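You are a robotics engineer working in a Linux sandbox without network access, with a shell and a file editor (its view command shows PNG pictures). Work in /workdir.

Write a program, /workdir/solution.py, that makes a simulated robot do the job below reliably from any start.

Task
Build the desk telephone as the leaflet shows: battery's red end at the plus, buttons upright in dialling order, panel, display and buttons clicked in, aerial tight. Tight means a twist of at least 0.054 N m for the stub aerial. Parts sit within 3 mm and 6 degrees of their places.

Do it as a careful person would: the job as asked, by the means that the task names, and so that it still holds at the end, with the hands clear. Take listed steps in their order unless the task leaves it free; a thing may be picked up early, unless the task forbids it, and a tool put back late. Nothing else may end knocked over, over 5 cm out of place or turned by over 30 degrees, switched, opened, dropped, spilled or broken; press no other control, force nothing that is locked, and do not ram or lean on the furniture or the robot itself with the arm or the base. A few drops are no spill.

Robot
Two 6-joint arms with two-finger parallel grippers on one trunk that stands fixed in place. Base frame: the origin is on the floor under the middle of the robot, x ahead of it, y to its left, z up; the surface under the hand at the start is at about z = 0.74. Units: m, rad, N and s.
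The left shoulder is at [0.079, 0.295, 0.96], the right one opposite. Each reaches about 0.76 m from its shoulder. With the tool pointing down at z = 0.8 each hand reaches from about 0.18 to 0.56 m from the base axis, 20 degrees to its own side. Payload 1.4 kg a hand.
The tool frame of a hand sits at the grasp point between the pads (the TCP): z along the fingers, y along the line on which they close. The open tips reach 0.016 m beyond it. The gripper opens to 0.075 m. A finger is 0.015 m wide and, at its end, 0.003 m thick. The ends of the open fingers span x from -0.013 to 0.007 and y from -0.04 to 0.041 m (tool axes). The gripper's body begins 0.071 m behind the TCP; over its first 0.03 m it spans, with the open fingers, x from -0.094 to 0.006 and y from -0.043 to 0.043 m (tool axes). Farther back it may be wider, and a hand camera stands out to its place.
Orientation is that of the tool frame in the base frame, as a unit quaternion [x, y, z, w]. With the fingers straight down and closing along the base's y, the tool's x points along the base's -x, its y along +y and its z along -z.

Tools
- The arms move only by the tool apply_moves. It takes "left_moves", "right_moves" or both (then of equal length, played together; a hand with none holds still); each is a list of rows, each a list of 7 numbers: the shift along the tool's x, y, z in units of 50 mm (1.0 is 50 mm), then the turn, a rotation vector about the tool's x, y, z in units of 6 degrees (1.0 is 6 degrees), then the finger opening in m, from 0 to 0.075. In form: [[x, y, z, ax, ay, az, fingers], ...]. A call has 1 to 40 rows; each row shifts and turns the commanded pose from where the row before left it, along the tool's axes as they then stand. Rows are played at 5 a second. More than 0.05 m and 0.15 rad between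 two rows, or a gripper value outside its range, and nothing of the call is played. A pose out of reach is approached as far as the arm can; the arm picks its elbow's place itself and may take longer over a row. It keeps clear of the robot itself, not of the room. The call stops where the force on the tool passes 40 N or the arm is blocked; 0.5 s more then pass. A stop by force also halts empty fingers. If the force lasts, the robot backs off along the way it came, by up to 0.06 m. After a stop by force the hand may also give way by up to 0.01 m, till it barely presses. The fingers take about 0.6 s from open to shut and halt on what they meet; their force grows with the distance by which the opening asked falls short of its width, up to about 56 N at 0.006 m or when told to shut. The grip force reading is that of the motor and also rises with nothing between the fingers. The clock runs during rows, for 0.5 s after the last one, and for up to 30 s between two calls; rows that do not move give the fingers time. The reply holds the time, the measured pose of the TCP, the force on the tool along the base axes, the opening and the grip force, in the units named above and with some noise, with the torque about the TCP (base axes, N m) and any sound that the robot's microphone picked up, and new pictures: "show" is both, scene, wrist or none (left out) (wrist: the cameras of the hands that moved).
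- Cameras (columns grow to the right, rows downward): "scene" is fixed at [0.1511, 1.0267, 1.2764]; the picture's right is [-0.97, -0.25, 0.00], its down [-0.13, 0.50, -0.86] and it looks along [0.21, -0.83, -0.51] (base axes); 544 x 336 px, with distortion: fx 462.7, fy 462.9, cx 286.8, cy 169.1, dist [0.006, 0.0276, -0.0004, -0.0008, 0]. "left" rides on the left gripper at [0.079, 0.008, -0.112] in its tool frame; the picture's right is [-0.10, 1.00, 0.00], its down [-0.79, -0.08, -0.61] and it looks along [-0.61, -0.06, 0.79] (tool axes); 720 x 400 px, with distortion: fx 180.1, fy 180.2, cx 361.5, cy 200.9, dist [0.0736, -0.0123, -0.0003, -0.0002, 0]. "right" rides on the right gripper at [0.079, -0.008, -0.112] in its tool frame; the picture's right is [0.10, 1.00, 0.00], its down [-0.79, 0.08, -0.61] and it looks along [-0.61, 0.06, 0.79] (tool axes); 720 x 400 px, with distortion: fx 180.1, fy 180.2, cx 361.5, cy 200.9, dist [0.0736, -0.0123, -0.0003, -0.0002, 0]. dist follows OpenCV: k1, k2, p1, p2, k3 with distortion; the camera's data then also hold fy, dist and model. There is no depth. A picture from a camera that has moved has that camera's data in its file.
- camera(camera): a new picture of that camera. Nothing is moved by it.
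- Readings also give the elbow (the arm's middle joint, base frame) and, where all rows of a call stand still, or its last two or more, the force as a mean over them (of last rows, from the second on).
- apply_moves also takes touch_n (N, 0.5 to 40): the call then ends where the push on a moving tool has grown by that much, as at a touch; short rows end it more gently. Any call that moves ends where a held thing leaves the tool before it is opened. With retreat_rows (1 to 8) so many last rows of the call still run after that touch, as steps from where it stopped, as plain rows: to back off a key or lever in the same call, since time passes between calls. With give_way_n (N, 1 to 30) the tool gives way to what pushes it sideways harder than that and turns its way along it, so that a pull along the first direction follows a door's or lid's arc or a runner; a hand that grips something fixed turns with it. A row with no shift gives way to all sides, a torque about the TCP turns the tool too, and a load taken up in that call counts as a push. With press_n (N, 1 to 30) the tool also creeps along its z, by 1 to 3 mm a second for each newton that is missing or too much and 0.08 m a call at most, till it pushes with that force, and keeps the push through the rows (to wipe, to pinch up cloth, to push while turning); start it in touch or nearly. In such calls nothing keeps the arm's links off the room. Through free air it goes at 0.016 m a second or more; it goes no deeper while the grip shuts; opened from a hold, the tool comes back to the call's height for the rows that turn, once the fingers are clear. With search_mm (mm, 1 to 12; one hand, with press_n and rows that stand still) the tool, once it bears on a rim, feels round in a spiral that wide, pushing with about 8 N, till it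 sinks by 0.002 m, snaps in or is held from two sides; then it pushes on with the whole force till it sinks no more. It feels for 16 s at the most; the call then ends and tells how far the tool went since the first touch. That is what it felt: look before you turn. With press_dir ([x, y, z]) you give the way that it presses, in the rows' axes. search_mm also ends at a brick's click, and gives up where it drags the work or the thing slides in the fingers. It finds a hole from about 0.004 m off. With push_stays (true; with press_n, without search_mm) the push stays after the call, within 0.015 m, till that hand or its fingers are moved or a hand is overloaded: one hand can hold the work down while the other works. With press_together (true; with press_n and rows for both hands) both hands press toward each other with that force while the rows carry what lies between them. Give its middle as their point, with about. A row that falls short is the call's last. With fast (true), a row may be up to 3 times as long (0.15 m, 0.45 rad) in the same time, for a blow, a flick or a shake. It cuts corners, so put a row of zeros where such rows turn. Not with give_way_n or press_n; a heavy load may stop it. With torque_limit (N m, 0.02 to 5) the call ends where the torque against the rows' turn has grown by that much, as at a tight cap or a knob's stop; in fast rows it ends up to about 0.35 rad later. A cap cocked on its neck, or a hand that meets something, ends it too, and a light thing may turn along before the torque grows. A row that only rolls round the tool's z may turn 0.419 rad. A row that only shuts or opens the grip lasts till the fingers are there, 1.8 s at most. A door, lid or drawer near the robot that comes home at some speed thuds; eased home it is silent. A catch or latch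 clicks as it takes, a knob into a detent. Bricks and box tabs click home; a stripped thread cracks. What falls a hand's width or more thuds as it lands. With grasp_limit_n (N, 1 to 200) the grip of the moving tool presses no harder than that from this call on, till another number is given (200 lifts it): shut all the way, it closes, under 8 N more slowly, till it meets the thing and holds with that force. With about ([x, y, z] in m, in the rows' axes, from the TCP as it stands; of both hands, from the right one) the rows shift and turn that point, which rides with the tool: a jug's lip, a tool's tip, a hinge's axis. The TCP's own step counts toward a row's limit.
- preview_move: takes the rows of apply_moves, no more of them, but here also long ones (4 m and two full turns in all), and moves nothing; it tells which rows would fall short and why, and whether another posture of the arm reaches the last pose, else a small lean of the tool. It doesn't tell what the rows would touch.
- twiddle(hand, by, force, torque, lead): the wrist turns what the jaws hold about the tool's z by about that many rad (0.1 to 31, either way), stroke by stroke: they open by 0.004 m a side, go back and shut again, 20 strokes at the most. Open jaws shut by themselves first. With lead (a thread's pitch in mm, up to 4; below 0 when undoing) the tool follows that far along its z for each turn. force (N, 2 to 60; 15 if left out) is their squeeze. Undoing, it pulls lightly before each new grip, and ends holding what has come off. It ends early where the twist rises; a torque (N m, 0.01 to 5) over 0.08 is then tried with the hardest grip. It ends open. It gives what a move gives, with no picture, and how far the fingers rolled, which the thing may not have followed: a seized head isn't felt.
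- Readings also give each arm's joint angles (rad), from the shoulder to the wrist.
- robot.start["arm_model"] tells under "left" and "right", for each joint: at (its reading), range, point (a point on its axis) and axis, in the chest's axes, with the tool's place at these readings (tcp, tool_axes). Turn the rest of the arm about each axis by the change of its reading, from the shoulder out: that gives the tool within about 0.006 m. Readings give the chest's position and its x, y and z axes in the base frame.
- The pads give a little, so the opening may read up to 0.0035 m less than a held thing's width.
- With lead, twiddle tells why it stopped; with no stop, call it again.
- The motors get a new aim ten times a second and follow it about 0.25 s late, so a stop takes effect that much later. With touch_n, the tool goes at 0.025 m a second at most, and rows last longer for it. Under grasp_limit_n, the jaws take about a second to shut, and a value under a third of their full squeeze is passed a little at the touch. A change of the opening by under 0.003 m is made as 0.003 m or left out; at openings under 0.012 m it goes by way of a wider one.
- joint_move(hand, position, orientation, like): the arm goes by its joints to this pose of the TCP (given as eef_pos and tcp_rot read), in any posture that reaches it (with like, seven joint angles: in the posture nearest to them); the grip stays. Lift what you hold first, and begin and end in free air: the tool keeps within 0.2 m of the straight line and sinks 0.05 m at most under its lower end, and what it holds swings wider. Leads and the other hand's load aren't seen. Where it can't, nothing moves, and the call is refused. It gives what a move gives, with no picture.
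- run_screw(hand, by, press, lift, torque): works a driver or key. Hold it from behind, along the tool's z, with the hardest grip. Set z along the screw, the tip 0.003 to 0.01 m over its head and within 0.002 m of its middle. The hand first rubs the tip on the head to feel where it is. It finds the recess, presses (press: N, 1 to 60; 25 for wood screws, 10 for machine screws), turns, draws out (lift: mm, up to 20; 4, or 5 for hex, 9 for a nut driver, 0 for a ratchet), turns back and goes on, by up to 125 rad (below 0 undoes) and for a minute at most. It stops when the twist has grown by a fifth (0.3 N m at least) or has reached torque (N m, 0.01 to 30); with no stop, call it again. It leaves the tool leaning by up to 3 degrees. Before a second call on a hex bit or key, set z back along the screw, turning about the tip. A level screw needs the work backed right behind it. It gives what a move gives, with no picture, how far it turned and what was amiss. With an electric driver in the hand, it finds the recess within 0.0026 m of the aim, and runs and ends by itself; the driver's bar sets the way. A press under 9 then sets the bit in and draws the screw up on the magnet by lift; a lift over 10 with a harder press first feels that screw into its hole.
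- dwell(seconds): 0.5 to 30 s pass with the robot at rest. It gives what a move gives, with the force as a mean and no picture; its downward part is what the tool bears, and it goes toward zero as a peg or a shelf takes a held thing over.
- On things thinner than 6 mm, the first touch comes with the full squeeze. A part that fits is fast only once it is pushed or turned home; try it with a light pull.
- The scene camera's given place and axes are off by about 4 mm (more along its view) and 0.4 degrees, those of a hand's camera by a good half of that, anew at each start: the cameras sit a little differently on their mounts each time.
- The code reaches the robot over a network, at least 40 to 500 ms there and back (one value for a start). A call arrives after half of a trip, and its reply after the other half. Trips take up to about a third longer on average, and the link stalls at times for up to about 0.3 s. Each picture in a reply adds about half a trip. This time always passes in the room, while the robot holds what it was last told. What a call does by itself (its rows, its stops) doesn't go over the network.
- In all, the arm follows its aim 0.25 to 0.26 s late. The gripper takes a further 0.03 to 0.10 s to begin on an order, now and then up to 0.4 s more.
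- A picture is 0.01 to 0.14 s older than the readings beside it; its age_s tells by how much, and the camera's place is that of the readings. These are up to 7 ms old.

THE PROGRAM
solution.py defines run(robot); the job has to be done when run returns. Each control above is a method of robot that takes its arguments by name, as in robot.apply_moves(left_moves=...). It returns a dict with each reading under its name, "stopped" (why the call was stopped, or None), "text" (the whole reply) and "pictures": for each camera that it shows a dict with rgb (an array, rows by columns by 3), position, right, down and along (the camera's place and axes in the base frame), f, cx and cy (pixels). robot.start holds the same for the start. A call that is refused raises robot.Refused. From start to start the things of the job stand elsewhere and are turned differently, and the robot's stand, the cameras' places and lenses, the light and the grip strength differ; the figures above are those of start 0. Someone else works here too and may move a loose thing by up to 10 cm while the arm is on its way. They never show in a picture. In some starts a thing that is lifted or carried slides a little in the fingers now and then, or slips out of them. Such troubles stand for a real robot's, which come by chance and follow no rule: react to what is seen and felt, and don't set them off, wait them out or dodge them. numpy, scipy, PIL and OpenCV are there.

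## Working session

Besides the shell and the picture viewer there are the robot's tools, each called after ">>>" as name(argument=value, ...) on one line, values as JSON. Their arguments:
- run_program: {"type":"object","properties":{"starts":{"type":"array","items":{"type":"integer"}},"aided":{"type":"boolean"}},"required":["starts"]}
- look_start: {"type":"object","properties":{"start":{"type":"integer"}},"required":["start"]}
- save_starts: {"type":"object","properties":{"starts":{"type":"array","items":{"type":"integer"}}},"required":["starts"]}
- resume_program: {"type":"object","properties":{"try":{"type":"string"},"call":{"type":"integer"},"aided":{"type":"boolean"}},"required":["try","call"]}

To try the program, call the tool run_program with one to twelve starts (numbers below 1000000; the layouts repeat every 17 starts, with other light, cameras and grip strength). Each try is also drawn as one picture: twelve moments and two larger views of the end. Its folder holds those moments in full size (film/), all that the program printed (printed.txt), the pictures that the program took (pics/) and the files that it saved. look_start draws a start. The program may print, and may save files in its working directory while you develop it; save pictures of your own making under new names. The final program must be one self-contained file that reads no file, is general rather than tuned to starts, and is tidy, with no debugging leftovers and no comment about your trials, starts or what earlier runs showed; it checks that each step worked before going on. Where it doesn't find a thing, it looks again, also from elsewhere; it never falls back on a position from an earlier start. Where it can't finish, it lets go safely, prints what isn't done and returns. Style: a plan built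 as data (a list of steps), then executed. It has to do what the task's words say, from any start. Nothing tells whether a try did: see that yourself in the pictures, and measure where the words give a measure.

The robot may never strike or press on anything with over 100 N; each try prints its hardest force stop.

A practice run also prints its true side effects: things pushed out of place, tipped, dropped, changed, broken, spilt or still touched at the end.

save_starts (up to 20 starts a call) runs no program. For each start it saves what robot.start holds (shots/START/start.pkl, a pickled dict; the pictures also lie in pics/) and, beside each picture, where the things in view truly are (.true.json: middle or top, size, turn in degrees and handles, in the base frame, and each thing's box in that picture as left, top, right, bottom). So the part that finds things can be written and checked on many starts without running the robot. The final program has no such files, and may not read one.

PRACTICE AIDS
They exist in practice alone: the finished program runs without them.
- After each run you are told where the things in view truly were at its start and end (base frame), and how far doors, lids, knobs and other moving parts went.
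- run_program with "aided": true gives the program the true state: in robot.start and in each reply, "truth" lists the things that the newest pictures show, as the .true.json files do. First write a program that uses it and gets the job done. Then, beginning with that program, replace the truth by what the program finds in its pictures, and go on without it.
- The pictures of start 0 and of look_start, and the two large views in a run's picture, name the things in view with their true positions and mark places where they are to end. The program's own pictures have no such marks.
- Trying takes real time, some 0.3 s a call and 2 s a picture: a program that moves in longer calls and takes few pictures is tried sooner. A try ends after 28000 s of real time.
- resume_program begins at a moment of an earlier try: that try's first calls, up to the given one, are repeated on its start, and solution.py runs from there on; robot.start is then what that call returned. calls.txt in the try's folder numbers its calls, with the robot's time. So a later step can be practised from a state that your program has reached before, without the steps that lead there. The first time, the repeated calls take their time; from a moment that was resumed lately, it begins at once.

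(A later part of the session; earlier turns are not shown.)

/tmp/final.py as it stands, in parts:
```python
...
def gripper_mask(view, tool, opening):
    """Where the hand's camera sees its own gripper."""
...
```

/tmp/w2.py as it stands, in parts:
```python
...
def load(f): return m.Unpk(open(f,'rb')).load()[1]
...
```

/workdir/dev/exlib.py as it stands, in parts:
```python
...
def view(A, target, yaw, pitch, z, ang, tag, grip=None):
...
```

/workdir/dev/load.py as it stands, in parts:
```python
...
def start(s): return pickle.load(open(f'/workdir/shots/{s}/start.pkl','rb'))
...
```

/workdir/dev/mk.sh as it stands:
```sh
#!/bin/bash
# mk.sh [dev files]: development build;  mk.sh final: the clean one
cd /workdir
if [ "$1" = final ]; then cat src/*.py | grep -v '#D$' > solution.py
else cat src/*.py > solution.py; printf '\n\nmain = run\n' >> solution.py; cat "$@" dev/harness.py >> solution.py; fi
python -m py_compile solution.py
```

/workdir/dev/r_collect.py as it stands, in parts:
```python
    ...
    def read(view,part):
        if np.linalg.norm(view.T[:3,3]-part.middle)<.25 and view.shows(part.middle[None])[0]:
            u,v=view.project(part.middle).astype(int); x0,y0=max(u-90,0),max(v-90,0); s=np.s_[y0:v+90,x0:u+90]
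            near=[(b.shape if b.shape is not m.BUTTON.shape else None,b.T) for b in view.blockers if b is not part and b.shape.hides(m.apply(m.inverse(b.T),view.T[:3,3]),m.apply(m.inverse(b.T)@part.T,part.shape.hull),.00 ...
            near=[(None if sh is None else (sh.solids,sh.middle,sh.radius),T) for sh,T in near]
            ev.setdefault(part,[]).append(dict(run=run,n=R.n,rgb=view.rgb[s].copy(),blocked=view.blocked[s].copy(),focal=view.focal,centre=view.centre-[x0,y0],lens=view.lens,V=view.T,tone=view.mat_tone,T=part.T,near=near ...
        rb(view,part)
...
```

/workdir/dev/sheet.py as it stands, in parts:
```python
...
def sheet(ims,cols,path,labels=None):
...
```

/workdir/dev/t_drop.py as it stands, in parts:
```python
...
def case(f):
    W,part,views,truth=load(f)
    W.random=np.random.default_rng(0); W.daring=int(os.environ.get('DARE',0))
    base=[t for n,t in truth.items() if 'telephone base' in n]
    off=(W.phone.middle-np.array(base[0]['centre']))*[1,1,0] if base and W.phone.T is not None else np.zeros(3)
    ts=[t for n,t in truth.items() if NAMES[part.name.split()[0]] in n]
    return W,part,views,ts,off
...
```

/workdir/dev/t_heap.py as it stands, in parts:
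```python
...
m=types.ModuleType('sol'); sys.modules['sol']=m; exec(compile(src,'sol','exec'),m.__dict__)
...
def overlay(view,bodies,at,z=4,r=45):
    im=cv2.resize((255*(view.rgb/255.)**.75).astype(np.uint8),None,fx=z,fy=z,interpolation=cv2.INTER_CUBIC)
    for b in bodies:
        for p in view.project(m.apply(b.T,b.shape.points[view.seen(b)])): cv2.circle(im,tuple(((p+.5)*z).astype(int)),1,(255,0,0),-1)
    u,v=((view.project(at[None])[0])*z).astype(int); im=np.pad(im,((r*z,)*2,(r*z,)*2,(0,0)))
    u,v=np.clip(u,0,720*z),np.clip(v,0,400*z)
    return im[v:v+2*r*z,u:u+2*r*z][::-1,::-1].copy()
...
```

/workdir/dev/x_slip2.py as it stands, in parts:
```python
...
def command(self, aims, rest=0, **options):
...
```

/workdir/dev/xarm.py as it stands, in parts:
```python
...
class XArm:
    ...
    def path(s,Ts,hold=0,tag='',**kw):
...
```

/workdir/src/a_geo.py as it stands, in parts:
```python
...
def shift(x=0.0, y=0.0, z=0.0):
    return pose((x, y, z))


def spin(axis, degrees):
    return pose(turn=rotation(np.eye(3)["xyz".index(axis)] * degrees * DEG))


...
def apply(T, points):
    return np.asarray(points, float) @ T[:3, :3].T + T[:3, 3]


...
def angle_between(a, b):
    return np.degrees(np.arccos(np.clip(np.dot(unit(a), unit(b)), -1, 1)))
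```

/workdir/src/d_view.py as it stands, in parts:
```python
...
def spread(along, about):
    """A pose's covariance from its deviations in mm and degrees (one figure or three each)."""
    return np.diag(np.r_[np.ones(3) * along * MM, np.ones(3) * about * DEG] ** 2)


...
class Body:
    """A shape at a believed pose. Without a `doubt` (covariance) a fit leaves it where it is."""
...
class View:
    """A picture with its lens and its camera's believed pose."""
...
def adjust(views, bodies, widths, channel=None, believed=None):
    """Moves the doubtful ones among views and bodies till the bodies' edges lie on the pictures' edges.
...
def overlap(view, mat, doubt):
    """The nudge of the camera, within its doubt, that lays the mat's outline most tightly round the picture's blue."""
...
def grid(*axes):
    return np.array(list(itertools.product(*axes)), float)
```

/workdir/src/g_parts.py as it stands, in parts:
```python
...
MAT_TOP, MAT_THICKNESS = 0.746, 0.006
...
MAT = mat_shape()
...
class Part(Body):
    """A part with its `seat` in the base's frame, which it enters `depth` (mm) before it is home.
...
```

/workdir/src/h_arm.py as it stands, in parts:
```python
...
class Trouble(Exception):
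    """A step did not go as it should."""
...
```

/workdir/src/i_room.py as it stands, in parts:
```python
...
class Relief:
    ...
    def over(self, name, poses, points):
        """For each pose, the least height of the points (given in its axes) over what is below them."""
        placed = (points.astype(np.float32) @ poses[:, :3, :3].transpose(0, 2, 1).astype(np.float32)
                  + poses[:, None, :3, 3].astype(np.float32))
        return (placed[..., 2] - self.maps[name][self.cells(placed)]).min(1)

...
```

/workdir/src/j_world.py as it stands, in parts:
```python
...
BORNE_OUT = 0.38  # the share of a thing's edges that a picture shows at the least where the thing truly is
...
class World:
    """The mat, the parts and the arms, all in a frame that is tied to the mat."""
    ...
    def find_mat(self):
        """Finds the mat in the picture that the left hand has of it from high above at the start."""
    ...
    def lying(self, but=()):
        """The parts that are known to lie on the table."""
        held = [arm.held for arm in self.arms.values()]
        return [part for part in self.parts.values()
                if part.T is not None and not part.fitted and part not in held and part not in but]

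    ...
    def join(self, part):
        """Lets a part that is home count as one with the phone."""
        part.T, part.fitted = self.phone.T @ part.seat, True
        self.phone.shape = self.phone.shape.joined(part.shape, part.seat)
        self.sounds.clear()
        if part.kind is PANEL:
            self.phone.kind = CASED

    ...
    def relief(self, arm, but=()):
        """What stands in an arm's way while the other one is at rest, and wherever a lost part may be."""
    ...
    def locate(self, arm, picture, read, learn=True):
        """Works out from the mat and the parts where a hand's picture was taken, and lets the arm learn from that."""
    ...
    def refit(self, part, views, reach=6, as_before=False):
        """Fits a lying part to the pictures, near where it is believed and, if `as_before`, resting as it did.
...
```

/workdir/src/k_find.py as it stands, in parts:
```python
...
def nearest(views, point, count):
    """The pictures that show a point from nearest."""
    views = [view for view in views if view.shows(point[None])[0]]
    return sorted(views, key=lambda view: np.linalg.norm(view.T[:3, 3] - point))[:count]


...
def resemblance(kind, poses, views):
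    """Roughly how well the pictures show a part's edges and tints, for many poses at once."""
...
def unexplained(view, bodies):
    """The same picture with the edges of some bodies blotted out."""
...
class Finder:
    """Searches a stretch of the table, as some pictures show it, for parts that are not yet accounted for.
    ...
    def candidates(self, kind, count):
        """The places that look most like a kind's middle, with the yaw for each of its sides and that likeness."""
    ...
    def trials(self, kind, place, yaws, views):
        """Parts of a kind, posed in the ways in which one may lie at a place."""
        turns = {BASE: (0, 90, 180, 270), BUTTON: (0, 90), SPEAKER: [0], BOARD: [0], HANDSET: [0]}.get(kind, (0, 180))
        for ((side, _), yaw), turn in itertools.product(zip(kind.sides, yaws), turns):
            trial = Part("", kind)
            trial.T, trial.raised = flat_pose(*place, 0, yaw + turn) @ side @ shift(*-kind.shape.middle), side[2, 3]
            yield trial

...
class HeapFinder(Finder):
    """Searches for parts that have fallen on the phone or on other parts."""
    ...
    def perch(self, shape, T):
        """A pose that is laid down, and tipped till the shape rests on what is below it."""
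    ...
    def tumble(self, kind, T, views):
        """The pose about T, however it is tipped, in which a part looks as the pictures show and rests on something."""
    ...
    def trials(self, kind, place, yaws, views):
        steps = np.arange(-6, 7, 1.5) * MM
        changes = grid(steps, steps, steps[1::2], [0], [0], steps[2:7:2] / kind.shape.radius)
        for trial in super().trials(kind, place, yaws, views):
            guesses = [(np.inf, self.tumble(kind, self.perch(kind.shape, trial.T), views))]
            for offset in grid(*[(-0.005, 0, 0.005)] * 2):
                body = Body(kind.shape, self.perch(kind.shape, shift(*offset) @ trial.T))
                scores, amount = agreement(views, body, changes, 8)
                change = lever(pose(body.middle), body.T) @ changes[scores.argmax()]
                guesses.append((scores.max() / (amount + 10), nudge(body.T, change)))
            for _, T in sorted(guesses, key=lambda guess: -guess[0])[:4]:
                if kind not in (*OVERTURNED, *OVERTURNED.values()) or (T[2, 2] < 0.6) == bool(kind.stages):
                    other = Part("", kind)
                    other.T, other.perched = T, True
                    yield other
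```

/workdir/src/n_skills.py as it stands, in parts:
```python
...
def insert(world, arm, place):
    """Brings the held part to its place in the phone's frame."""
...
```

```bash
cd /workdir; export OMP_NUM_THREADS=1 OPENBLAS_NUM_THREADS=1
cat > /tmp/t6.py <<'E'
import sys; sys.path.insert(0,'/workdir/dev')
from t_drop import *
m.note=lambda *a:None
f=glob.glob('/tmp/drops/*%s*'%sys.argv[1])[0]
W,part,views,ts,off=case(f)
H=m.HeapFinder(W,views,part.last_seen,0.13)
kind=part.kind; t=ts[0]
c=np.array(t['centre'])+off
vs=m.nearest(views,c,4)
for v in vs: v.blockers=W.lying()
poses=np.array([m.shift(*c)@m.shift(*d)@m.spin('z',a)@m.spin('y',b)@m.shift(*-kind.shape.middle) for a in range(0,360,10) for b in (35,40,45,50) for d in m.grid(*[(-0.002,0,0.002)]*3)])
r=m.resemblance(kind,poses,vs); k=r.argmax(); print(r[k], H.relief.over('exact',poses[[k]],kind.shape.bulk), m.SKIN)
tr=m.Part('',kind); tr.T=poses[k]; tr.perched=True
print(W.refit(tr,vs,5), m.resemblance(kind,tr.T[None],vs), H.relief.over('exact',tr.T[None],kind.shape.bulk),(tr.middle-c)*1000, m.angle_between(tr.T[:3,2],m.UP))
rests=[m.unexplained(v,H.known) for v in vs]
print(m.adjust(rests,[tr],(1,)))
for place,yaws,l in H.candidates(kind,4):
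    if np.linalg.norm(place-c[:2])>0.02: continue
    print(place-c[:2])
    for tt in m.Finder.trials(H,kind,place,yaws,vs):
        P=H.perch(kind.shape,tt.T); print('perch',(m.apply(P,kind.shape.middle)-c)*1000,m.angle_between(P[:3,2],m.UP))
        for _ in range(3):
            T=H.tumble(kind,P,vs); print((m.apply(T,kind.shape.middle)-c)*1000,m.angle_between(T[:3,2],m.UP),m.resemblance(kind,T[None],vs),H.relief.over('exact',T[None],kind.shape.bulk))
ims=[overlay(v,[tr],c,4,60) for v in views[:3]]
sheet(ims,3,'/tmp/a.png')
E
python /tmp/t6.py 053_start30_0123
```

```text
0.6305187088490007 [-0.01] 0.002
0.5980616640567618 [0.62] [0.] [-0.27 -0.68  0.49] 45.844467352882454
(array([0.62]), array([112.29]))
[-0.  0.]
perch [-0.41  4.49  8.92] 21.80140948658383
[-0.12 -0.34  7.38] 19.65864364709785 [0.61] [0.]
[-0.68  0.43 -0.61] 19.230623088265265 [0.67] [0.]
[-0.44 -0.5   6.94] 20.015857699229514 [0.61] [0.]
```

View /tmp/a.png

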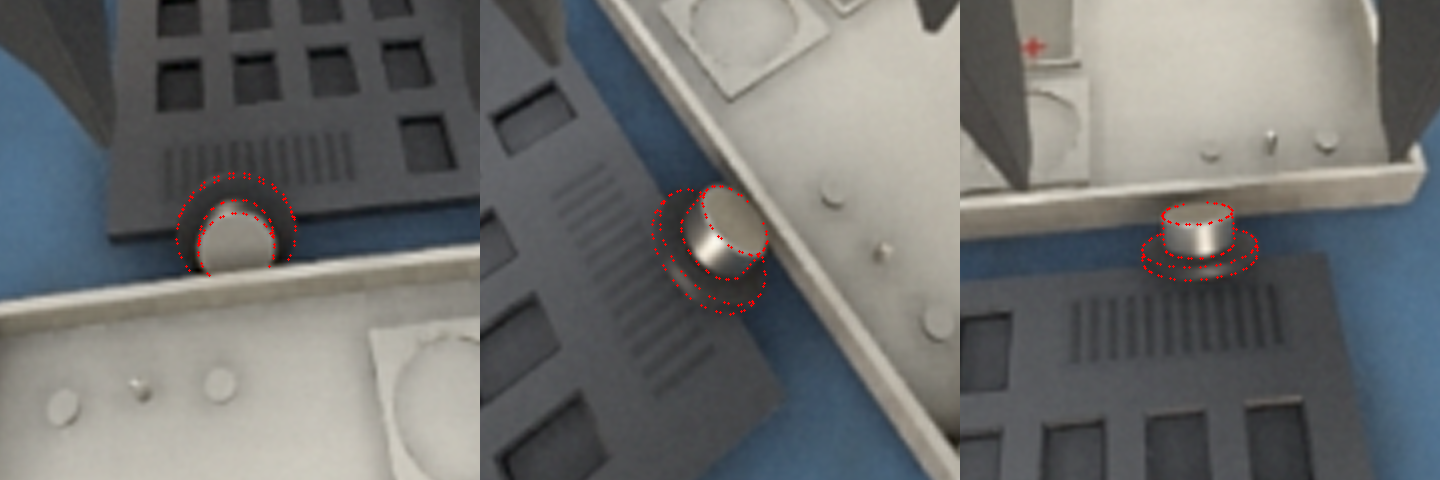

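```bash
cd /workdir; export OMP_NUM_THREADS=1 OPENBLAS_NUM_THREADS=1
python - <<'E'
p='src/k_find.py'; s=open(p).read()
s=s.replace("""            guesses = [(np.inf, self.tumble(kind, self.perch(kind.shape, trial.T), views))]
""","""            tipped = self.perch(kind.shape, trial.T)
            level = shift(*apply(tipped, kind.shape.middle) - trial.middle) @ trial.T
            guesses = [(np.inf, self.tumble(kind, T, views)) for T in (tipped, level)]
""")
s=s.replace("key=lambda guess: -guess[0])[:4]:","key=lambda guess: -guess[0])[:5]:")
open(p,'w').write(s)
E
dev/mk.sh; python /tmp/t5.py 053_start30_0123; (timeout 550 python dev/t_drop.py -q 053_start19 053_start22 053_start24 053_start26 > /tmp/r1.txt 2>&1 &); timeout 550 python dev/t_drop.py -q 053_start27 053_start30 > /tmp/r2.txt 2>&1; sleep 5; cat /tmp/r1.txt /tmp/r2.txt
```

```text
{'name': 'round loudspeaker', 'centre': [0.365, 0.157, 0.763], 'size': [0.036, 0.036, 0.014], 'yaw': -144.0, 'tilt': 46, 'foot_top_z': [0.74, 0.786]} 3
cand [0.35 0.2 ] 0.3524436056613922
[0. 2. 7.] tilt 16 s 0.32 novel 0.28 amount 121.1 paint 1.00 sunk 1.3
[-0. -1.  1.] tilt 46 s 0.59 novel 0.61 amount 113.0 paint 1.00 sunk -2.4
[ 1.  1. 15.] tilt 23 s 0.32 novel 0.26 amount 126.1 paint 0.99 sunk -8.2
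[-2. -4.  4.] tilt 19 s 0.37 novel 0.31 amount 98.7 paint 1.00 sunk 4.7
[6. 1. 4.] tilt 25 s 0.32 novel 0.26 amount 95.6 paint 0.97 sunk 3.9
053_start19_0066_speaker true z 753 tilt 0  found tilt 0 perched 0 off [-0. -1.  0.] hop 0.00 20 s
053_start19_0115_battery true z 752 tilt 0  found tilt 1 perched 0 off [-0.  0.  0.] hop 0.00 16 s
053_start19_0183_panel true z 780 tilt 1  found tilt 1 perched 1 off [ 0.  1. -1.] hop 0.00 28 s
053_start19_0287_display true z 762 tilt 36  found tilt 35 perched 1 off [-0. -1.  0.] STUCK right lean 0 w 42 39 s
053_start22_0066_speaker true z 769 tilt 0  found tilt 0 perched 1 off [ 1.  0. -1.] hop 0.00 20 s
053_start22_0110_battery true z 774 tilt 90  NONE 15 s
053_start24_0067_speaker true z 758 tilt 0  found tilt 4 perched 1 off [ 0. -0. -0.] hop 0.00 23 s
053_start24_0113_battery true z 766 tilt 0  found tilt 1 perched 1 off [ 0.  1. -1.] hop 0.00 10 s
053_start24_0185_panel true z 782 tilt 0  found tilt 0 perched 1 off [-0. -1. -1.] hop 0.43 29 s
053_start24_0237_display true z 755 tilt 0  found tilt 0 perched 0 off [-1.  0.  0.] hop 0.18 20 s
053_start26_0064_speaker true z 755 tilt 168  NONE 20 s
053_start26_0098_speaker true z 755 tilt 168  NONE 21 s
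053_start27_0067_speaker true z 758 tilt 180  found tilt 175 perched 1 off [-0. -1. -1.] hop 4.11 16 s
053_start27_0102_speaker true z 753 tilt 0  found tilt 0 perched 0 off [ 0.  0. -1.] hop 0.00 16 s
053_start27_0144_battery true z 759 tilt 9  found tilt 8 perched 1 off [1. 1. 0.] hop 0.02 14 s
053_start27_0204_board true z 771 tilt 24  found tilt 24 perched 1 off [-0.  1. -0.] hop 0.11 7 s
053_start27_0292_display true z 769 tilt 0  found tilt 2 perched 1 off [1. 0. 1.] hop 0.07 34 s
053_start27_0362_button true z 753 tilt 90  found tilt 4 perched 0 off [-6. 92.  3.] hop 0.01 27 s
053_start27_0397_button true z 753 tilt 90  found tilt 90 perched 0 off [-1. -0. -0.] hop 3.60 10 s
053_start27_0493_handset true z 785 tilt 17  found tilt 17 perched 1 off [-0. -1. -0.] hop 0.38 27 s
053_start27_0561_handset true z 785 tilt 17  found tilt 17 perched 1 off [-0. -1.  0.] hop 0.31 28 s
053_start30_0123_speaker true z 763 tilt 46  NONE 22 s
053_start30_0192_battery true z 759 tilt 8  found tilt 7 perched 1 off [-0. -0.  0.] hop 0.08 15 s
053_start30_0296_display true z 755 tilt 0  found tilt 0 perched 0 off [0. 0. 0.] hop 0.04 32 s
053_start30_0347_handset true z 792 tilt 90  found tilt 89 perched 1 off [ 0. -0.  0.] hop 2.13 29 s
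053_start30_0371_handset true z 764 tilt 0  found tilt 0 perched 0 off [-0.  1. -0.] hop 0.02 13 s
```

```bash
cd /workdir; cat src/j_world.py; cat dev/x_slip2.py; cat dev/mk.sh
```

```text
# ---------------------------------------------------------------- what is where

BORNE_OUT = 0.38  # the share of a thing's edges that a picture shows at the least where the thing truly is


def blueness(view):
    return view.blue * 300


def grounded(shape, T):
    """T raised or lowered till the shape just touches the mat."""
    return shift(z=MAT_TOP - apply(T, shape.hull)[:, 2].min()) @ T


def laid_flat(shape, T):
    """T set down on the mat, on the side that is nearest to being the lowest. Round shapes lie aslant."""
    axis, slant = np.argmax(abs(T[2, :3])), {AERIAL.shape: 2.5 * DEG, SPEAKER.shape: 34 * DEG}.get(shape)
    upward = T[:3, axis] * np.sign(T[2, axis])
    if slant and abs(T[2, 2] + slant / 2) < 0.62:
        upward = unit(UP - T[2, 2] * T[:3, 2]) - np.tan(slant) * T[:3, 2]
    turn = rotation(unit(np.cross(upward, UP)) * angle_between(upward, UP) * DEG) @ T[:3, :3]
    return grounded(shape, pose(apply(T, shape.middle) - turn @ shape.middle, turn))


class World:
    """The mat, the parts and the arms, all in a frame that is tied to the mat."""

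    def __init__(self, robot):
        self.robot, self.sounds = robot, Sounds()
        self.arms = {side: Arm(robot, side, self.sounds) for side in ("left", "right")}
        self.parts = all_parts()
        self.phone = self.parts["base"]
        self.mat = Body(MAT, shift(0.48, 0.03, MAT_TOP))
        self.fixtures = []
        self.random = np.random.default_rng(0)
        self.daring = 0  # by how many steps the margins for grips and for sightings are cut

    @property
    def strictness(self):
        return 1 - 0.15 * self.daring

    def find_mat(self):
        """Finds the mat in the picture that the left hand has of it from high above at the start."""
        arm, start = self.arms["left"], self.robot.start
        picture, read = start["pictures"]["left"], tool_reading(start, "left")
        view = View(picture)
        view.blocked = gripper_mask(view, read, arm.width)
        self.mat.T = shift(*-overlap(view, self.mat, spread([120, 120, 1], 0.1))[:2]) @ self.mat.T
        for _ in range(2):
            self.mat.T = shift(*(view.T - self.locate(arm, picture, read, False).T)[:2, 3]) @ self.mat.T

    def find_fingers(self, arm, views):
        """Learns how the hand's camera sits on the gripper, from pictures of the open fingers."""
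        views = [view.from_hand(arm.mount) for view in views]
        trials = [Body(gripper(round(OPEN / MM)), shift(*guess * MM), spread(3, 0.25))
                  for guess in grid(*[(-4, 0, 4)] * 3)]
        supports = [adjust(views, [trial], (4, 3, 2, 1.5, 1), believed={trial: np.eye(4)})[0][0] for trial in trials]
        fingers = trials[np.argmax(supports)]
        arm.mount = inverse(fingers.T) @ arm.mount
        arm.calibration.move_tool(fingers.T)

    def lying(self, but=()):
        """The parts that are known to lie on the table."""
        held = [arm.held for arm in self.arms.values()]
        return [part for part in self.parts.values()
                if part.T is not None and not part.fitted and part not in held and part not in but]

    def other(self, arm):
        return self.arms["left" if arm.side == "right" else "right"]

    def join(self, part):
        """Lets a part that is home count as one with the phone."""
        part.T, part.fitted = self.phone.T @ part.seat, True
        self.phone.shape = self.phone.shape.joined(part.shape, part.seat)
        self.sounds.clear()
        if part.kind is PANEL:
            self.phone.kind = CASED

    def missing(self):
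        return [part for part in self.parts.values() if part.T is None]

    def relief(self, arm, but=()):
        """What stands in an arm's way while the other one is at rest, and wherever a lost part may be."""
        columns = [apply(RESTS[self.other(arm).side], hand_points(75)[1] * 1.3) + UP] if arm else []
        for part in self.missing():
            if part.last_seen is not None:
                outline = circle(*part.last_seen[:2], 0.11 + part.shape.radius)
                floor = np.clip(part.last_seen[2] - part.shape.middle[2], MAT_TOP, MAT_TOP + 0.04)
                columns.append(np.c_[outline, np.full(len(outline), floor + max(0.02, part.shape.high[2]))])
        return Relief(self.mat, self.lying(but) + self.fixtures, columns)

    def locate(self, arm, picture, read, learn=True):
        """Works out from the mat and the parts where a hand's picture was taken, and lets the arm learn from that."""
        view = View(picture)
        view.source = arm, picture, read
        tool, doubt = arm.calibration.truth(read)
        expected = view.T = tool @ arm.mount
        A = lever(tool, view.T)
        view.blocked = gripper_mask(view, tool, arm.width)
        view.blockers = self.lying() + ([Body(arm.held.shape, tool @ arm.hold)] if arm.held else [])
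        view.doubt = 4 * A @ doubt @ A.T + spread(2, 0.3)
        if np.trace(doubt[3:, 3:]) > (0.5 * DEG) ** 2:
            view.T = nudge(view.T, overlap(view, self.mat, view.doubt / 2))
        adjust([view], [self.mat], (4, 3, 2), blueness, {view: expected})
        adjust([view], [self.mat], (2, 1.5, 1, 1), believed={view: expected})
        view.mat_tone = arm.mat_tone = self.mat_tone(view, arm.mat_tone)
        phone = self.sight_parts(view, expected)
        fitted = view.T
        if learn:
            information = np.linalg.inv(view.sure) - np.linalg.inv(view.doubt)
            unbiased = nudge(view.T, np.linalg.solve(information + np.linalg.inv(spread(100, 20)),
                                                     np.linalg.solve(view.doubt, gap(view.T, expected))))
            arm.calibration.learn(read, unbiased @ inverse(arm.mount), A.T @ information @ A)
            view.T = arm.calibration.truth(read)[0] @ arm.mount
        if phone:
            self.phone.T, self.phone.leeway = view.T @ inverse(fitted) @ phone.T, phone.sure
        view.doubt = None
        return view

    def locate_anew(self, sources):
        """Locates earlier pictures once more, from the beginning and with the parts that are now known."""
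        for arm in self.arms.values():
            arm.calibration = Calibration(arm.chain)
        return [self.locate(*source) for source in sources]

    def mat_tone(self, view, before):
        """The colour that the mat has in a picture, or the one that it had `before` if little of it shows."""
        points = apply(self.mat.T, grid(np.arange(-0.16, 0.17, 0.01), np.arange(-0.42, 0.43, 0.01), [0]))
        points = points[view.shows(points)]
        points = points[np.argsort(np.linalg.norm(points - view.T[:3, 3], axis=1))[:1200]][None]
        if points.shape[1] < 20:
            return before
        blue = view.sample(points, view.blue)[0]
        return np.median(view.sample(points, view.tones)[0, blue >= 0.6 * np.percentile(blue, 90)], axis=0)

    def sight_parts(self, view, expected):
        """Fits a picture to the mat and the parts nearby at once, and notes in `view.support` how well it bears out
        those that it shows. Returns the phone as seen, or None if that doesn't show."""
        marks = {part: Body(part.shape, part.T, part.leeway) for part in self.lying()
                 if np.linalg.norm(part.middle - view.T[:3, 3]) < 0.27 + part.shape.radius
                 and (part is not self.phone or angle_between(view.T[:3, 3] - part.middle, UP) < 78)}
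        trial, phone = copy.copy(view), marks.get(self.phone)
        trial.blockers = [marks.get(body, body) for body in view.blockers]
        if phone:
            planar = np.diag([1.0, 1, 0, 0, 0, 1])
            phone.T = laid_flat(phone.shape, phone.T)
            phone.doubt = planar @ phone.doubt @ planar + spread(0.3, [0.15, 0.15, 0.1])
        believed = {trial: expected, **{body: body.T for body in marks.values()}}
        shifts = grid(np.arange(-3, 4), np.arange(-8, 9), [0], [0], [0], [0]) * MM
        scores = -(shifts @ np.linalg.inv(view.sure + spread(1.5, 5)) * shifts).sum(1)
        scores += sum(agreement([trial], body, shifts, 8)[0] for body in marks.values() if body is not phone)
        trial.T = nudge(trial.T, -shifts[scores.argmax()])
        if phone:
            change, gain, amount = snap([trial], phone, 7)
            A = lever(view.T, phone.T)
            likely = change @ np.linalg.solve(phone.doubt + A @ view.sure @ A.T, change) < 12
            if amount > 60 and gain > 0.03 and (likely or gain * amount > 25):
                phone.T = nudge(phone.T, change)
                phone.doubt = phone.doubt + spread([5, 5, 0], [0, 0, 3]) * (not likely)
        supports, amounts = adjust([trial], [*marks.values(), self.mat], (2, 2, 1.5, 1, 1), believed=believed)
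        view.support = {part: support for part, support, amount in zip(marks, supports, amounts)
                        if amount > (60 if part is self.phone else 16)}
        note('      seen mat %.2f' % supports[-1], (shifts[scores.argmax()][:2] / MM), 'cam', mmdeg(gap(trial.T, expected)), ' '.join('%s:%d' % (p.name.split()[-1][:4], 100 * v) for p, v in view.support.items()), phone and mmdeg(gap(phone.T, believed[phone]))[[0, 1, 5]])  #D
        view.T, view.sure = trial.T, trial.sure
        return phone if view.support.get(self.phone, 0) > BORNE_OUT else None

    def look(self, arm, free=True):
        """Takes and locates a picture, reads the buttons in it and notes which parts it does not bear out.

        Only a hand that is `free` of anything fixed learns from it.
        """
        for rest in (1, 3, 3):
            before = arm.read
            arm.command([], rest, show="wrist")
            if not apart(arm.read, before, 3, 1.5):
                break
        if free:
            arm.mend_aim()
        view = self.locate(arm, arm.reply["pictures"][arm.side], arm.read, free)
        for part, support in view.support.items():
            part.misses = 0 if support > BORNE_OUT else part.misses + 1
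            if part.kind is BUTTON and support > BORNE_OUT and part.margins[1] < 3 * CERTAIN:
                read_button(view, part)
        return view

    def resting(self, part):
        """The ways in which a part may rest about where it is believed: on other things, on the mat, aslant on the
        mat's edge or beside it. Also returns by how much (mm) their heights are in doubt."""
        if part.perched:
            return [part.T], 1.5
        shape, T = part.shape, shift(z=part.raised) @ laid_flat(part.shape, part.T)
        middle = apply(T, shape.middle) - self.mat.T[:3, 3]
        beyond = abs(middle[:2]) - MAT.high[:2]
        outward = np.eye(3)[beyond.argmax()] * np.sign(middle)
        reaches = (apply(T, shape.hull) - self.mat.T[:3, 3]) @ outward - MAT.high[beyond.argmax()]
        if beyond.max() < -0.008 or reaches.max() < 0.003:
            return [T], 0.4
        edge = self.mat.T[:3, 3] + middle * [1, 1, 0] - outward * beyond.max()
        slant = np.cross(UP, outward) * np.arcsin(min(0.5, MAT_THICKNESS / reaches.max()))
        aslant = pose(edge, rotation(slant)) @ shift(*-edge) @ T
        aslant = shift(*(apply(T, shape.middle) - apply(aslant, shape.middle))[:2]) @ aslant
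        ways = [(T, beyond.max() < 0.004), (aslant, reaches.min() < 0),
                (shift(z=-MAT_THICKNESS) @ T, reaches.min() > -0.004)]
        return [way for way, possible in ways if possible], 2.0

    def refit(self, part, views, reach=6, as_before=False):
        """Fits a lying part to the pictures, near where it is believed and, if `as_before`, resting as it did.
        Returns how well they bear it out."""
        ways, give = ([part.T], 0.4) if as_before else self.resting(part)
        radius, fits = part.shape.radius / MM, []
        for part.T in ways:
            part.T = nudge(part.T, snap(views, part, reach + 3 * (give > 1.5))[0])
            A = lever(pose(part.middle), part.T)
            part.doubt = A @ spread([4, 4, give], [60 * give / radius, 60 * give / radius, 200 / radius]) @ A.T
            fits.append((adjust(views, [part], (2, 2, 1.5, 1, 1))[0][0], part.T))
        (support, part.T), part.doubt = max(fits, key=lambda fit: fit[0]), None
        part.trust(1)
        return support

    def travel(self, arm, goal):
        """Takes the hand, with what it holds, over everything else to a pose in free air."""
        arm.mend_aim()
        relief, start, routes = self.relief(arm), arm.T, []
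        outward = unit((start[:3, 3] + goal[:3, 3] - 2 * arm.chain.points[0]) * [1, 1, 0])
        load = apply(arm.hold, arm.held.shape.points[::4]) if arm.held else None
        lowest = min(start[2, 3], goal[2, 3])
        detours = itertools.product((0, 0.03, -0.05, 0.08), (0, 0.015, 0.03, 0.05, 0.08, 0.12, 0.17))
        for inward, rise in sorted(detours, key=lambda detour: abs(detour[0]) + detour[1]):
            tops = [shift(*-inward * outward[:2], max(0, lowest + rise - T[2, 3])) @ T for T in (start, goal)]
            corners = np.array([start, *map(arm.within_reach, tops), goal])
            q, room = arm.calibration.postures(corners)
            if room[1:3].min() < -0.02 or room[3] < -0.1 or inward > 0 and corners[1:3, 0, 3].min() < 0.24:
                continue
            legs = [np.linspace(a, b, 2 + int(abs(b - a).max() / 0.04)) for a, b in zip(q, q[1:])]
            tools = arm.calibration.model(legs[1], False)
            free = relief.clearance(arm, tools, legs[1], max(arm.opening, arm.width), False).min()
            if arm.held:
                free = min(free, relief.over("coarse", tools, load).min())
            routes.append((max(free, -0.2), legs))
            if free > 0.012:
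                break
        if not routes:
            raise Trouble(f"the {arm.side} arm can't get there")
        aims = []
        for leg in max(routes, key=lambda route: route[0])[1]:
            if abs(leg[-1] - leg[0]).max() > 0.003:
                aims += spaced(arm.chain.forward(leg)) + [arm.chain.forward(leg[-1])]
        arm.command(aims + [arm.calibration.reading(goal)])


def spaced(poses):
    """Some of a close sequence of poses, the last among them, about a row apart."""
    lengths = np.cumsum([0] + [max(np.linalg.norm(step[:3]) / 0.04, np.linalg.norm(step[3:]) / 0.12)
                               for step in map(gap, poses[1:], poses)])
    marks = np.linspace(0, lengths[-1], 2 + int(lengths[-1]))[1:]
    index = np.clip(np.searchsorted(lengths, marks), 1, len(poses) - 1)
    return [nudge(poses[k], gap(poses[k], poses[k - 1]) * (mark - lengths[k]) / (lengths[k] - lengths[k - 1]))
            for mark, k in zip(marks, index)]
"lets go of a carried part somewhere on its way, once a part"
SLIPPED = set()
_command = Arm.command
def command(self, aims, rest=0, **options):
    part = self.held
    if part and len(aims) > 2 and not options and rest == 0 and id(part) not in SLIPPED:
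        rng = np.random.default_rng(int(self.reply['t'] * 100) + 7)
        if rng.uniform() < CHANCES.get(part.name.split()[0], 0.8):
            SLIPPED.add(id(part))
            k = max(rng.integers(1, len(aims), 2))
            _command(self, aims[:k])
            self.held, self.opening = None, min(OPEN, self.width + 0.008)
            _command(self, aims[k:k + 1], 2)
            self.opening = 0.0
            _command(self, [], 4)
            self.held = part
            note('SLIPPED', part.name, apply(self.T @ self.hold, part.shape.middle).round(3), self.width, extra(self.reply))
            if not self.holding: raise Halted('dropped for a test')
            return _command(self, aims[k + 1:], rest)
    return _command(self, aims, rest, **options)
Arm.command = command
CHANCES = {'button': 0.12, 'base': 0.2}
CHANCES = {'base': 0.0, 'panel': 0.3, 'board': 0.3}
PLAN = [s for s in PLAN if 'button' not in s.title and 'aerial' not in s.title]
#!/bin/bash
# mk.sh [dev files]: development build;  mk.sh final: the clean one
cd /workdir
if [ "$1" = final ]; then cat src/*.py | grep -v '#D$' > solution.py
else cat src/*.py > solution.py; printf '\n\nmain = run\n' >> solution.py; cat "$@" dev/harness.py >> solution.py; fi
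python -m py_compile solution.py
```

```bash
cd /workdir; cat src/h_arm.py; grep -n "def overlap" -A28 src/d_view.py; ls shots | tr '\n' ' '; cat dev/harness.py
```

```text
# ---------------------------------------------------------------- moving an arm

RESTS = {"left": flat_pose(0.24, 0.45, 1.0, 30) @ spin("y", 180), "right": shift(0.25, -0.31, 1.0) @ spin("y", 180)}
SWAYS = [(3, 0), (-3, 0), (0, 3), (0, -3), (4, -3), (4, 3), (-4, 3), (-4, -3)]  # mm along the tool's x and y


class Trouble(Exception):
    """A step did not go as it should."""


class Halted(Trouble):
    """A move was stopped on its way."""


class Sounds(list):
    """The words for what has been heard since a part was last taken up."""

    @property
    def clicked(self):
        return self.count("snap") + self.count("click") > self.count("pop")


def tool_reading(reply, side):
    return pose(reply[side + "_eef_pos"], Rotation.from_quat(reply[side + "_tcp_rot"]).as_matrix())


class Arm:
    """One arm. `T` is where its tool truly is; `read` and `aim` are its measured and its commanded pose.

    The part that is `held` by its `grip` lies at `hold` in the tool's frame, where pictures show it with `clearness`.
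    """

    def __init__(self, robot, side, sounds):
        start = robot.start
        self.robot, self.side, self.sounds = robot, side, sounds
        self.chain = Chain(start["arm_model"][side], pose(start["chest position"], np.array(start["chest axes"]).T))
        self.calibration = Calibration(self.chain)
        self.take(start)
        self.aim, self.opening = self.read, OPEN
        self.mount = inverse(self.read) @ View(start["pictures"][side]).T
        self.held = self.hold = self.grip = self.clearness = None
        self.mat_tone = np.log([90, 120, 155])

    def take(self, reply):
        self.reply = reply
        self.read = tool_reading(reply, self.side)
        self.sounds += re.findall("[a-z]+", reply.get("heard") or "")
        self.width = reply[self.side + "_width"]
        self.push = reply.get(self.side + "_mean force", reply[self.side + "_force"])[2]

    @property
    def T(self):
        return self.calibration.truth(self.read)[0]

    @property
    def holding(self):
        return self.held is not None and self.width > max(self.held.kind.widths[self.grip] - 0.006, 0.0012)

    def own_view(self, view):
        """A picture of this hand's camera in the tool's frame, where only the gripper hides anything."""
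        own = view.from_hand(self.mount)
        own.blockers = [Body(gripper(round(self.width / MM)), np.eye(4))]
        return own

    def fit_held(self, view, hold, doubt=None):
        """The hold that fits a picture, given how far it may be off about the pinch, and the picture's support."""
        pinch = lever(shift(z=TIP / 2), hold)
        body = Body(self.held.shape, hold, None if doubt is None else pinch @ doubt @ pinch.T)
        support = adjust([self.own_view(view)], [body], (1,) if doubt is None else (3, 2, 1.5, 1, 1))[0][0]
        return body.T, support

    def watch_held(self, view, slides=range(13)):
        """Keeps the known hold unless the picture clearly shows that the part has slid or pivoted between the jaws.

        It may have slid down by one of the `slides` (mm). It pivots only under its weight, unless it may have been
        pushed up. Returns whether the part shows at all.
        """
        own, shape, before = self.own_view(view), self.held.shape, self.fit_held(view, self.hold)[1]
        downward = np.r_[-self.T[2, :3] * [1, 0, 1], 0, 0, 0] * MM
        doubt = spread(0.3, [0.4, 2, 0.4]) + 4 * np.outer(downward, downward)
        hold, after = self.fit_held(view, self.hold, doubt)
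        if slides and after < 0.75 * self.clearness:
            options, shown = [], len(own.seen(Body(shape, self.hold)))
            for pitch in np.arange(-20, 21) * 2:
                body = Body(shape, shift(z=TIP / 2) @ spin("y", pitch) @ shift(z=-TIP / 2) @ self.hold)
                sinking = (body.middle - apply(self.hold, shape.middle)) @ downward[:3] / MM
                if min(slides) < 0 or sinking >= 0.008 * abs(pitch) * DEG:
                    scores, amount = agreement([own], body, np.outer(slides, downward), 12)
                    options += [(score / amount, 0.006 * abs(pitch) + 0.01 * abs(slide),
                                 nudge(body.T, slide * downward)) for score, slide in zip(scores, slides)]
            merit = after + 0.1
            for _, oddness, guess in sorted(options, key=lambda option: option[1] - option[0])[:4]:
                other, support = self.fit_held(view, guess, doubt + spread([0.7, 0, 0.7], 0))
                support *= min(1.0, len(own.seen(Body(shape, other))) / max(1, shown))
                if support - oddness > merit:
                    hold, after, merit = other, support, support - oddness
        moved = own.project(apply(hold, shape.points)) - own.project(apply(self.hold, shape.points))
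        note('      held %.2f -> %.2f' % (before, after), mmdeg(gap(hold, self.hold)), '%.2f' % ((after - before) * np.sqrt(2 * np.mean(moved ** 2))))  #D
        if after > before + 0.1 and (after - before) * np.sqrt(2 * np.mean(moved ** 2)) > 0.4:
            self.hold = hold
        return max(before, after) > min(0.3, 0.5 * self.clearness)

    def command(self, aims, rest=0, **options):
        """Leads the commanded pose through the aims, in straight lines, and stays for `rest` rows."""
        rows = []
        for aim in aims:
            start, change = self.aim, gap(aim, self.aim)
            count = int(max(1, np.ceil(np.linalg.norm(change[:3]) / 0.047), np.ceil(np.linalg.norm(change[3:]) / 0.14)))
            for k in range(count):
                step = inverse(self.aim) @ nudge(start, change * (k + 1) / count)
                along, about = step[:3, 3].round(4), rotvec(step).round(4)
                rows.append([*(along / 0.05).tolist(), *(about / (6 * DEG)).tolist(), self.opening])
                self.aim = self.aim @ pose(along, rotation(about))
        rows += [[0, 0, 0, 0, 0, 0, self.opening]] * rest
        for first in range(0, len(rows), 40):
            self.take(self.robot.apply_moves(**{self.side + "_moves": rows[first:first + 40]}, **options))
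            if self.reply["stopped"] or any("out of reach" in key for key in self.reply):
                note('   SHORT', mmdeg(gap(self.aim, self.read)), extra(self.reply))  #D
                far, self.aim = apart(self.aim, self.read, 25, 7), self.read
                if self.reply["stopped"] or far or first + 40 < len(rows):
                    raise Halted(f"the {self.side} arm was held up: {self.reply['stopped'] or 'out of reach'}")
            if self.held and not self.holding:
                raise Trouble(f"the {self.held.name} has left the fingers")

    def mend_aim(self):
        """In free air: allows for rows that the robot has cut short, which leaves its aim about where the tool is."""
        if apart(self.aim, self.read, 11, 3.5):
            note('   MEND', mmdeg(gap(self.aim, self.read)))  #D
            self.aim = self.read

    def set_fingers(self, opening, rest=3):
        self.opening = float(np.clip(opening, 0, OPEN))
        self.command([], rest)

    def step(self, T, rise=0.0, rest=2):
        """Moves the aim by what lies between the tool and a true pose nearby.

        With `rise` it comes down from that far above, so that the joints' friction acts alike every time.
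        """
        target = self.calibration.reading(T)
        if self.chain.solve(target)[1] < -0.12:
            raise Trouble(f"the {self.side} arm can't reach there")
        aim = nudge(self.aim, gap(target, self.read))
        if np.linalg.norm(gap(aim, target)[:3]) > 0.022:
            raise Trouble(f"something is in the {self.side} hand's way")
        self.command([shift(z=rise * share) @ aim for share in ((1, 1, 0.75, 0.5, 0.25, 0) if rise else (0,))], rest)

    def within_reach(self, T):
        """T, or where the arm has no room for that, T with the tool leaning a little to or from the shoulder."""
        sideways = unit(np.cross(UP, T[:3, 3] - self.chain.points[0]))
        poses = np.array([nudge(T, np.r_[0, 0, 0, lean * DEG * sideways])
                          for lean in (0, -2, 2, -4, 4, -7, 7, -11, 11)])
        return poses[np.minimum(self.calibration.postures(poses)[1], 0.03).argmax()]

    def lift(self, height):
        goal = self.calibration.reading(self.within_reach(shift(z=height) @ self.T))
        try:
            self.command([goal])
        except Halted:
            if self.held or "left the tool" not in str(self.reply["stopped"]):
                raise
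            self.command([goal])

    def error(self, T, point):
        """By how much a point of the tool has still to move to be where it is at T."""
        return apply(T, point) - apply(self.T, point)

    def settle(self, T, within=1.0, turn=1.0, point=(0, 0, TIP), tries=6):
        """Corrects till a point of the tool is `within` so many mm of where it is at T, and the tool within `turn`
        degrees. Returns whether it got there."""
        for attempt in range(tries + 1):
            error = self.error(T, point)
            askew = np.linalg.norm(gap(T, self.T)[3:]) > turn * DEG and attempt < tries / 2
            if not askew and np.linalg.norm(error * [1, 1, 0.5]) < within * MM * (1 + 0.1 * attempt):
                return True
            if attempt < tries:
                sideways = unit(np.cross(UP, self.T[:3, 3] - self.chain.points[0]))
                held_back = (error - sideways * (sideways @ error)) * (0.4 if np.linalg.norm(error) < 0.004 else 0)
                self.step(shift(*-held_back) @ (T if askew else shift(*error) @ self.T), 0.008)
                if self.push > 12:
                    raise Trouble(f"the {self.side} hand came down on something")
        return False

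    def press(self, force):
        """Pushes down in steps, up to that force or till something clicks."""
        start, depth = self.aim, 0.0
        downward = gap(self.calibration.reading(shift(z=-0.01) @ self.T), self.read) / 0.01
        while not self.sounds.clicked and self.push < force - 1 and depth < 0.035:
            depth += np.clip((force - self.push) / 3000, 0.0015, 0.004)
            self.command([nudge(start, downward * depth)], 3)
            note('      press %.1f' % (depth / MM), self.reply.get(self.side + '_mean force'), (self.T[:3, 3] / MM).round(1), extra(self.reply))  #D

    def feel(self, seat, is_in):
        """Bears on what the held part has met, and sways toward its seat and then to one side after another, till
        its offset from the seat says that it `is_in`."""
        def offset():
            return (self.T @ self.hold - seat)[:3, 3]

        self.press(8)
        homeward, swayed = -offset() * [1, 1, 0], np.zeros(3)
        sways = apply(spin("z", yaw_of(self.T)), np.c_[SWAYS, np.zeros(len(SWAYS))] * MM)
        for sway in (unit(homeward) * min(np.linalg.norm(homeward) + 0.003, 0.006), *sways):
            if self.sounds.clicked or is_in(offset()):
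                break
            self.command([shift(*sway - swayed + (self.push - 7) / 2500 * UP) @ self.aim], 2)
            note('      sway', sway / MM, self.reply.get(self.side + '_mean force'), (offset() / MM).round(1), extra(self.reply))  #D
            swayed = sway
            self.press(7)
        if swayed.any():
            self.command([shift(*-swayed / 2) @ self.aim], 2)

    def ease(self):
        """Takes back most of a push, but never so much that the hand pulls."""
        if self.push > 5:
            self.command([nudge(self.read, gap(self.aim, self.read) * 4 / self.push)], 2)
251:def overlap(view, mat, doubt):
252-    """The nudge of the camera, within its doubt, that lays the mat's outline most tightly round the picture's blue."""
253-    random = np.random.default_rng(0)
254-    v, u = random.integers(view.blocked.shape, size=(9000, 2)).T
255-    v, u = v[view.blocked[v, u] == 0], u[view.blocked[v, u] == 0]
256-    vote = 1.15 * ramp(view.blue[v, u] / np.percentile(view.blue[v, u], 97), 0.4, 0.6) - 0.15
257-    rays, middle, scatter = view.rays(np.c_[u, v]).T.astype(np.float32), np.zeros(6), doubt
258-    for _ in range(14):
259-        changes = middle + random.standard_normal((160, 6)) @ np.linalg.cholesky(scatter).T
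260-        turned = Rotation.from_rotvec(changes[:, 3:]).as_matrix().astype(np.float32) @ rays
261-        eyes = (view.T[:3, 3] + changes[:, :3] - mat.T[:3, 3]).astype(np.float32)[..., None]
262-        hits = abs(eyes[:, :2] + turned[:, :2] * eyes[:, 2:] / np.maximum(-turned[:, 2:], 1e-3))
263-        scores = ((hits[:, 0] < mat.shape.high[0]) & (hits[:, 1] < mat.shape.high[1])) @ vote
264-        best = changes[np.argsort((changes @ np.linalg.inv(doubt) * changes).sum(1) - scores)[:24]]
265-        scatter = 0.2 * scatter + 0.8 * (best - middle).T @ (best - middle) / len(best)
266-        middle = best.mean(0)
267-    return middle
268-
269-
270-def grid(*axes):
271-    return np.array(list(itertools.product(*axes)), float)
0 1 10 11 12 13 14 15 16 2 3 4 5 6 7 8 9 import pickle, time, traceback, io, zlib, base64, resource
class Rec:
    "logs every call without its pixels"
    now = None
    def __init__(s, robot): s.r, s.start, s.Refused, s.log, s.n = robot, robot.start, robot.Refused, [], 0; Rec.now = s
    def __getattr__(s, name):
        def call(**kw):
            r = getattr(s.r, name)(**kw); s.n += 1
            s.log.append((name, kw, {**r, 'pictures': {k: {a: b for a, b in p.items() if a != 'rgb'} for k, p in r.get('pictures', {}).items()}}))
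            return r
        return call
np.set_printoptions(precision=2, suppress=True, linewidth=170)
NOTES = []
def note(*a): NOTES.append(' '.join(map(str, ('#%d' % Rec.now.n, *a))))
def mmdeg(d): return (np.asarray(d)/np.repeat([MM,DEG],3)).round(1)
def extra(r):
    return ' | '.join(l for l in r['text'].split('\n') if not re.match(r'(t:|left|right|chest|truth|picture)',l))[:400]
class Pk(pickle.Pickler):
    def persistent_id(s, o):
        if o is Rec.now: return ('robot',)
        for k, v in globals().items() if isinstance(o, (Kind, Shape, type)) else ():
            if v is o and (not isinstance(o, type) or o.__module__ == __name__): return ('g', k)
            if isinstance(v, Kind) and v.shape is o: return ('s', k)
        if isinstance(o, dict) and 'rgb' in o: return ('none',)
class Unpk(pickle.Unpickler):
    def persistent_load(s, p):
        return Rec.now if p[0] == 'robot' else globals()[p[1]] if p[0] == 'g' else globals()[p[1]].shape if p[0] == 's' else None
STATES = {}
_carry_out = carry_out
def carry_out(world, step):
    if step is not PLAN[0]:
        try:
            f = io.BytesIO(); Pk(f).dump((step.title, world)); STATES.setdefault(Rec.now.n, (step.title, zlib.compress(f.getvalue())))
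        except Exception as e: note('no state', repr(e))
    note('STEP', step.title)
    return _carry_out(world, step)
def resumed(robot):
    title, world = Unpk(io.BytesIO(zlib.decompress(base64.b85decode(STATE)))).load()
    for name, fresh in all_parts().items():
        for k, v in vars(fresh).items():
            if k in ('seat', 'depth', 'spot') or not hasattr(world.parts[name], k): setattr(world.parts[name], k, v)
    for arm in world.arms.values(): arm.mat_tone = getattr(arm, 'mat_tone', np.log([90, 120, 155]))
    if not hasattr(world, 'random'): world.random = np.random.default_rng(0)
    globals().get('prepare', lambda world: None)(world)
    steps = PLAN[[s.title for s in PLAN].index(title):]
    for step in steps[:globals().get('STEPS', 99)]:
        if not carry_out(world, step):
            carry_out(world, PLAN[-1]); print('Not done:', step.title); return
    print('resumed to the end')
def run(robot):
    R = Rec(robot); t = time.process_time()
    try: (resumed if 'STATE' in globals() else main)(R)
    except Exception: note(traceback.format_exc()); print(traceback.format_exc()[-300:])
    finally:
        print('calls', R.n, 'cpu %.0f' % (time.process_time()-t), 'MB', resource.getrusage(0).ru_maxrss // 1024)
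        pickle.dump((robot.start, R.log), open('rec.pkl', 'wb')); open('notes.txt', 'w').write('\n'.join(NOTES) + '\n')
        pickle.dump(STATES, open('states.pkl', 'wb'))
```

```bash
cd /workdir; export OMP_NUM_THREADS=1 OPENBLAS_NUM_THREADS=1
python - <<'E'
p='src/j_world.py'; s=open(p).read()
a=s.index("    def find_mat(self):"); b=s.index("    def find_fingers")
s=s[:a]+'''    def find_mat(self):
        """Finds the mat in a picture that a hand has of it from high above, if need be from another place."""
        for ahead, arm in itertools.product((0.0, 0.05, -0.05), self.arms.values()):
            if ahead or arm.reply is not self.robot.start:
                arm.command([shift(x=ahead) @ arm.aim], 3, show="wrist")
            picture = arm.reply["pictures"][arm.side]
            view, self.mat.T = View(picture), WORKSPACE
            view.blocked = gripper_mask(view, arm.read, arm.width)
            self.mat.T = shift(*-overlap(view, self.mat, spread([120, 120, 1], 0.1))[:2]) @ self.mat.T
            for _ in range(2):
                located = self.locate(arm, picture, arm.read, False)
                self.mat.T = shift(*(view.T - located.T)[:2, 3]) @ self.mat.T
            support = adjust([located], [self.mat], (1,))[0][0]
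            note('mat', arm.side, self.mat.T[:2, 3], '%.2f' % support)  #D
            if support > BORNE_OUT:
                return
        raise Trouble("can't find the mat")

'''+s[b:]
s=s.replace("self.mat = Body(MAT, shift(0.48, 0.03, MAT_TOP))","self.mat = Body(MAT, WORKSPACE)")
s=s.replace("""truly is


def blueness""","""truly is
WORKSPACE = shift(0.48, 0.03, MAT_TOP)  # the middle of what the arms reach, round which the mat is sought


def blueness""")
open(p,'w').write(s)
E
dev/mk.sh; cat > /tmp/t7.py <<'E'
import sys,pickle,glob; sys.path.insert(0,'/workdir')
import numpy as np, solution as m
m.note=lambda *a:None
class R: pass
for k in range(17):
    r=R(); r.start=pickle.load(open('/workdir/shots/%d/start.pkl'%k,'rb')); out=[]
    for side in ('left','right'):
        W=m.World(r); W.arms={side:W.arms[side]}
        def note(*a):
            if a[0]=='mat': out.append(' '.join(map(str,a[1:])))
        m.note=note
        try: W.find_mat()
        except Exception as e: out.append(type(e).__name__)
    print(k,out,flush=True)
E
python /tmp/t7.py
```

```text
0 ['left [0.37 0.13] 0.53', 'right [0.37 0.13] 0.51']
1 ['left [0.54 0.09] 0.59', 'right [0.52 0.08] 0.45']
2 ['left [ 0.48 -0.03] 0.42', 'right [ 0.48 -0.02] 0.58']
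3 ['left [0.54 0.09] 0.40', 'right [0.54 0.08] 0.52']
4 ['left [ 0.49 -0.07] 0.52', 'right [ 0.48 -0.07] 0.53']
5 ['left [0.42 0.06] 0.40', 'right [0.42 0.07] 0.43']
6 ['left [0.38 0.08] 0.50', 'right [0.38 0.08] 0.51']
7 ['left [0.48 0.02] 0.47', 'right [0.48 0.04] 0.45']
8 ['left [ 0.54 -0.01] 0.53', 'right [ 0.54 -0.02] 0.51']
9 ['left [0.48 0.03] 0.49', 'right [0.47 0.03] 0.49']
10 ['left [0.48 0.13] 0.51', 'right [0.49 0.12] 0.51']
11 ['left [0.44 0.03] 0.47', 'right [0.43 0.03] 0.53']
12 ['left [0.57 0.07] 0.40', 'right [0.58 0.07] 0.44']
13 ['left [0.44 0.03] 0.45', 'right [0.43 0.03] 0.53']
14 ['left [ 0.42 -0.03] 0.55', 'right [ 0.43 -0.02] 0.54']
15 ['left [0.53 0.13] 0.52', 'right [0.54 0.13] 0.64']
16 ['left [ 0.53 -0.02] 0.46', 'right [ 0.52 -0.02] 0.64']
```

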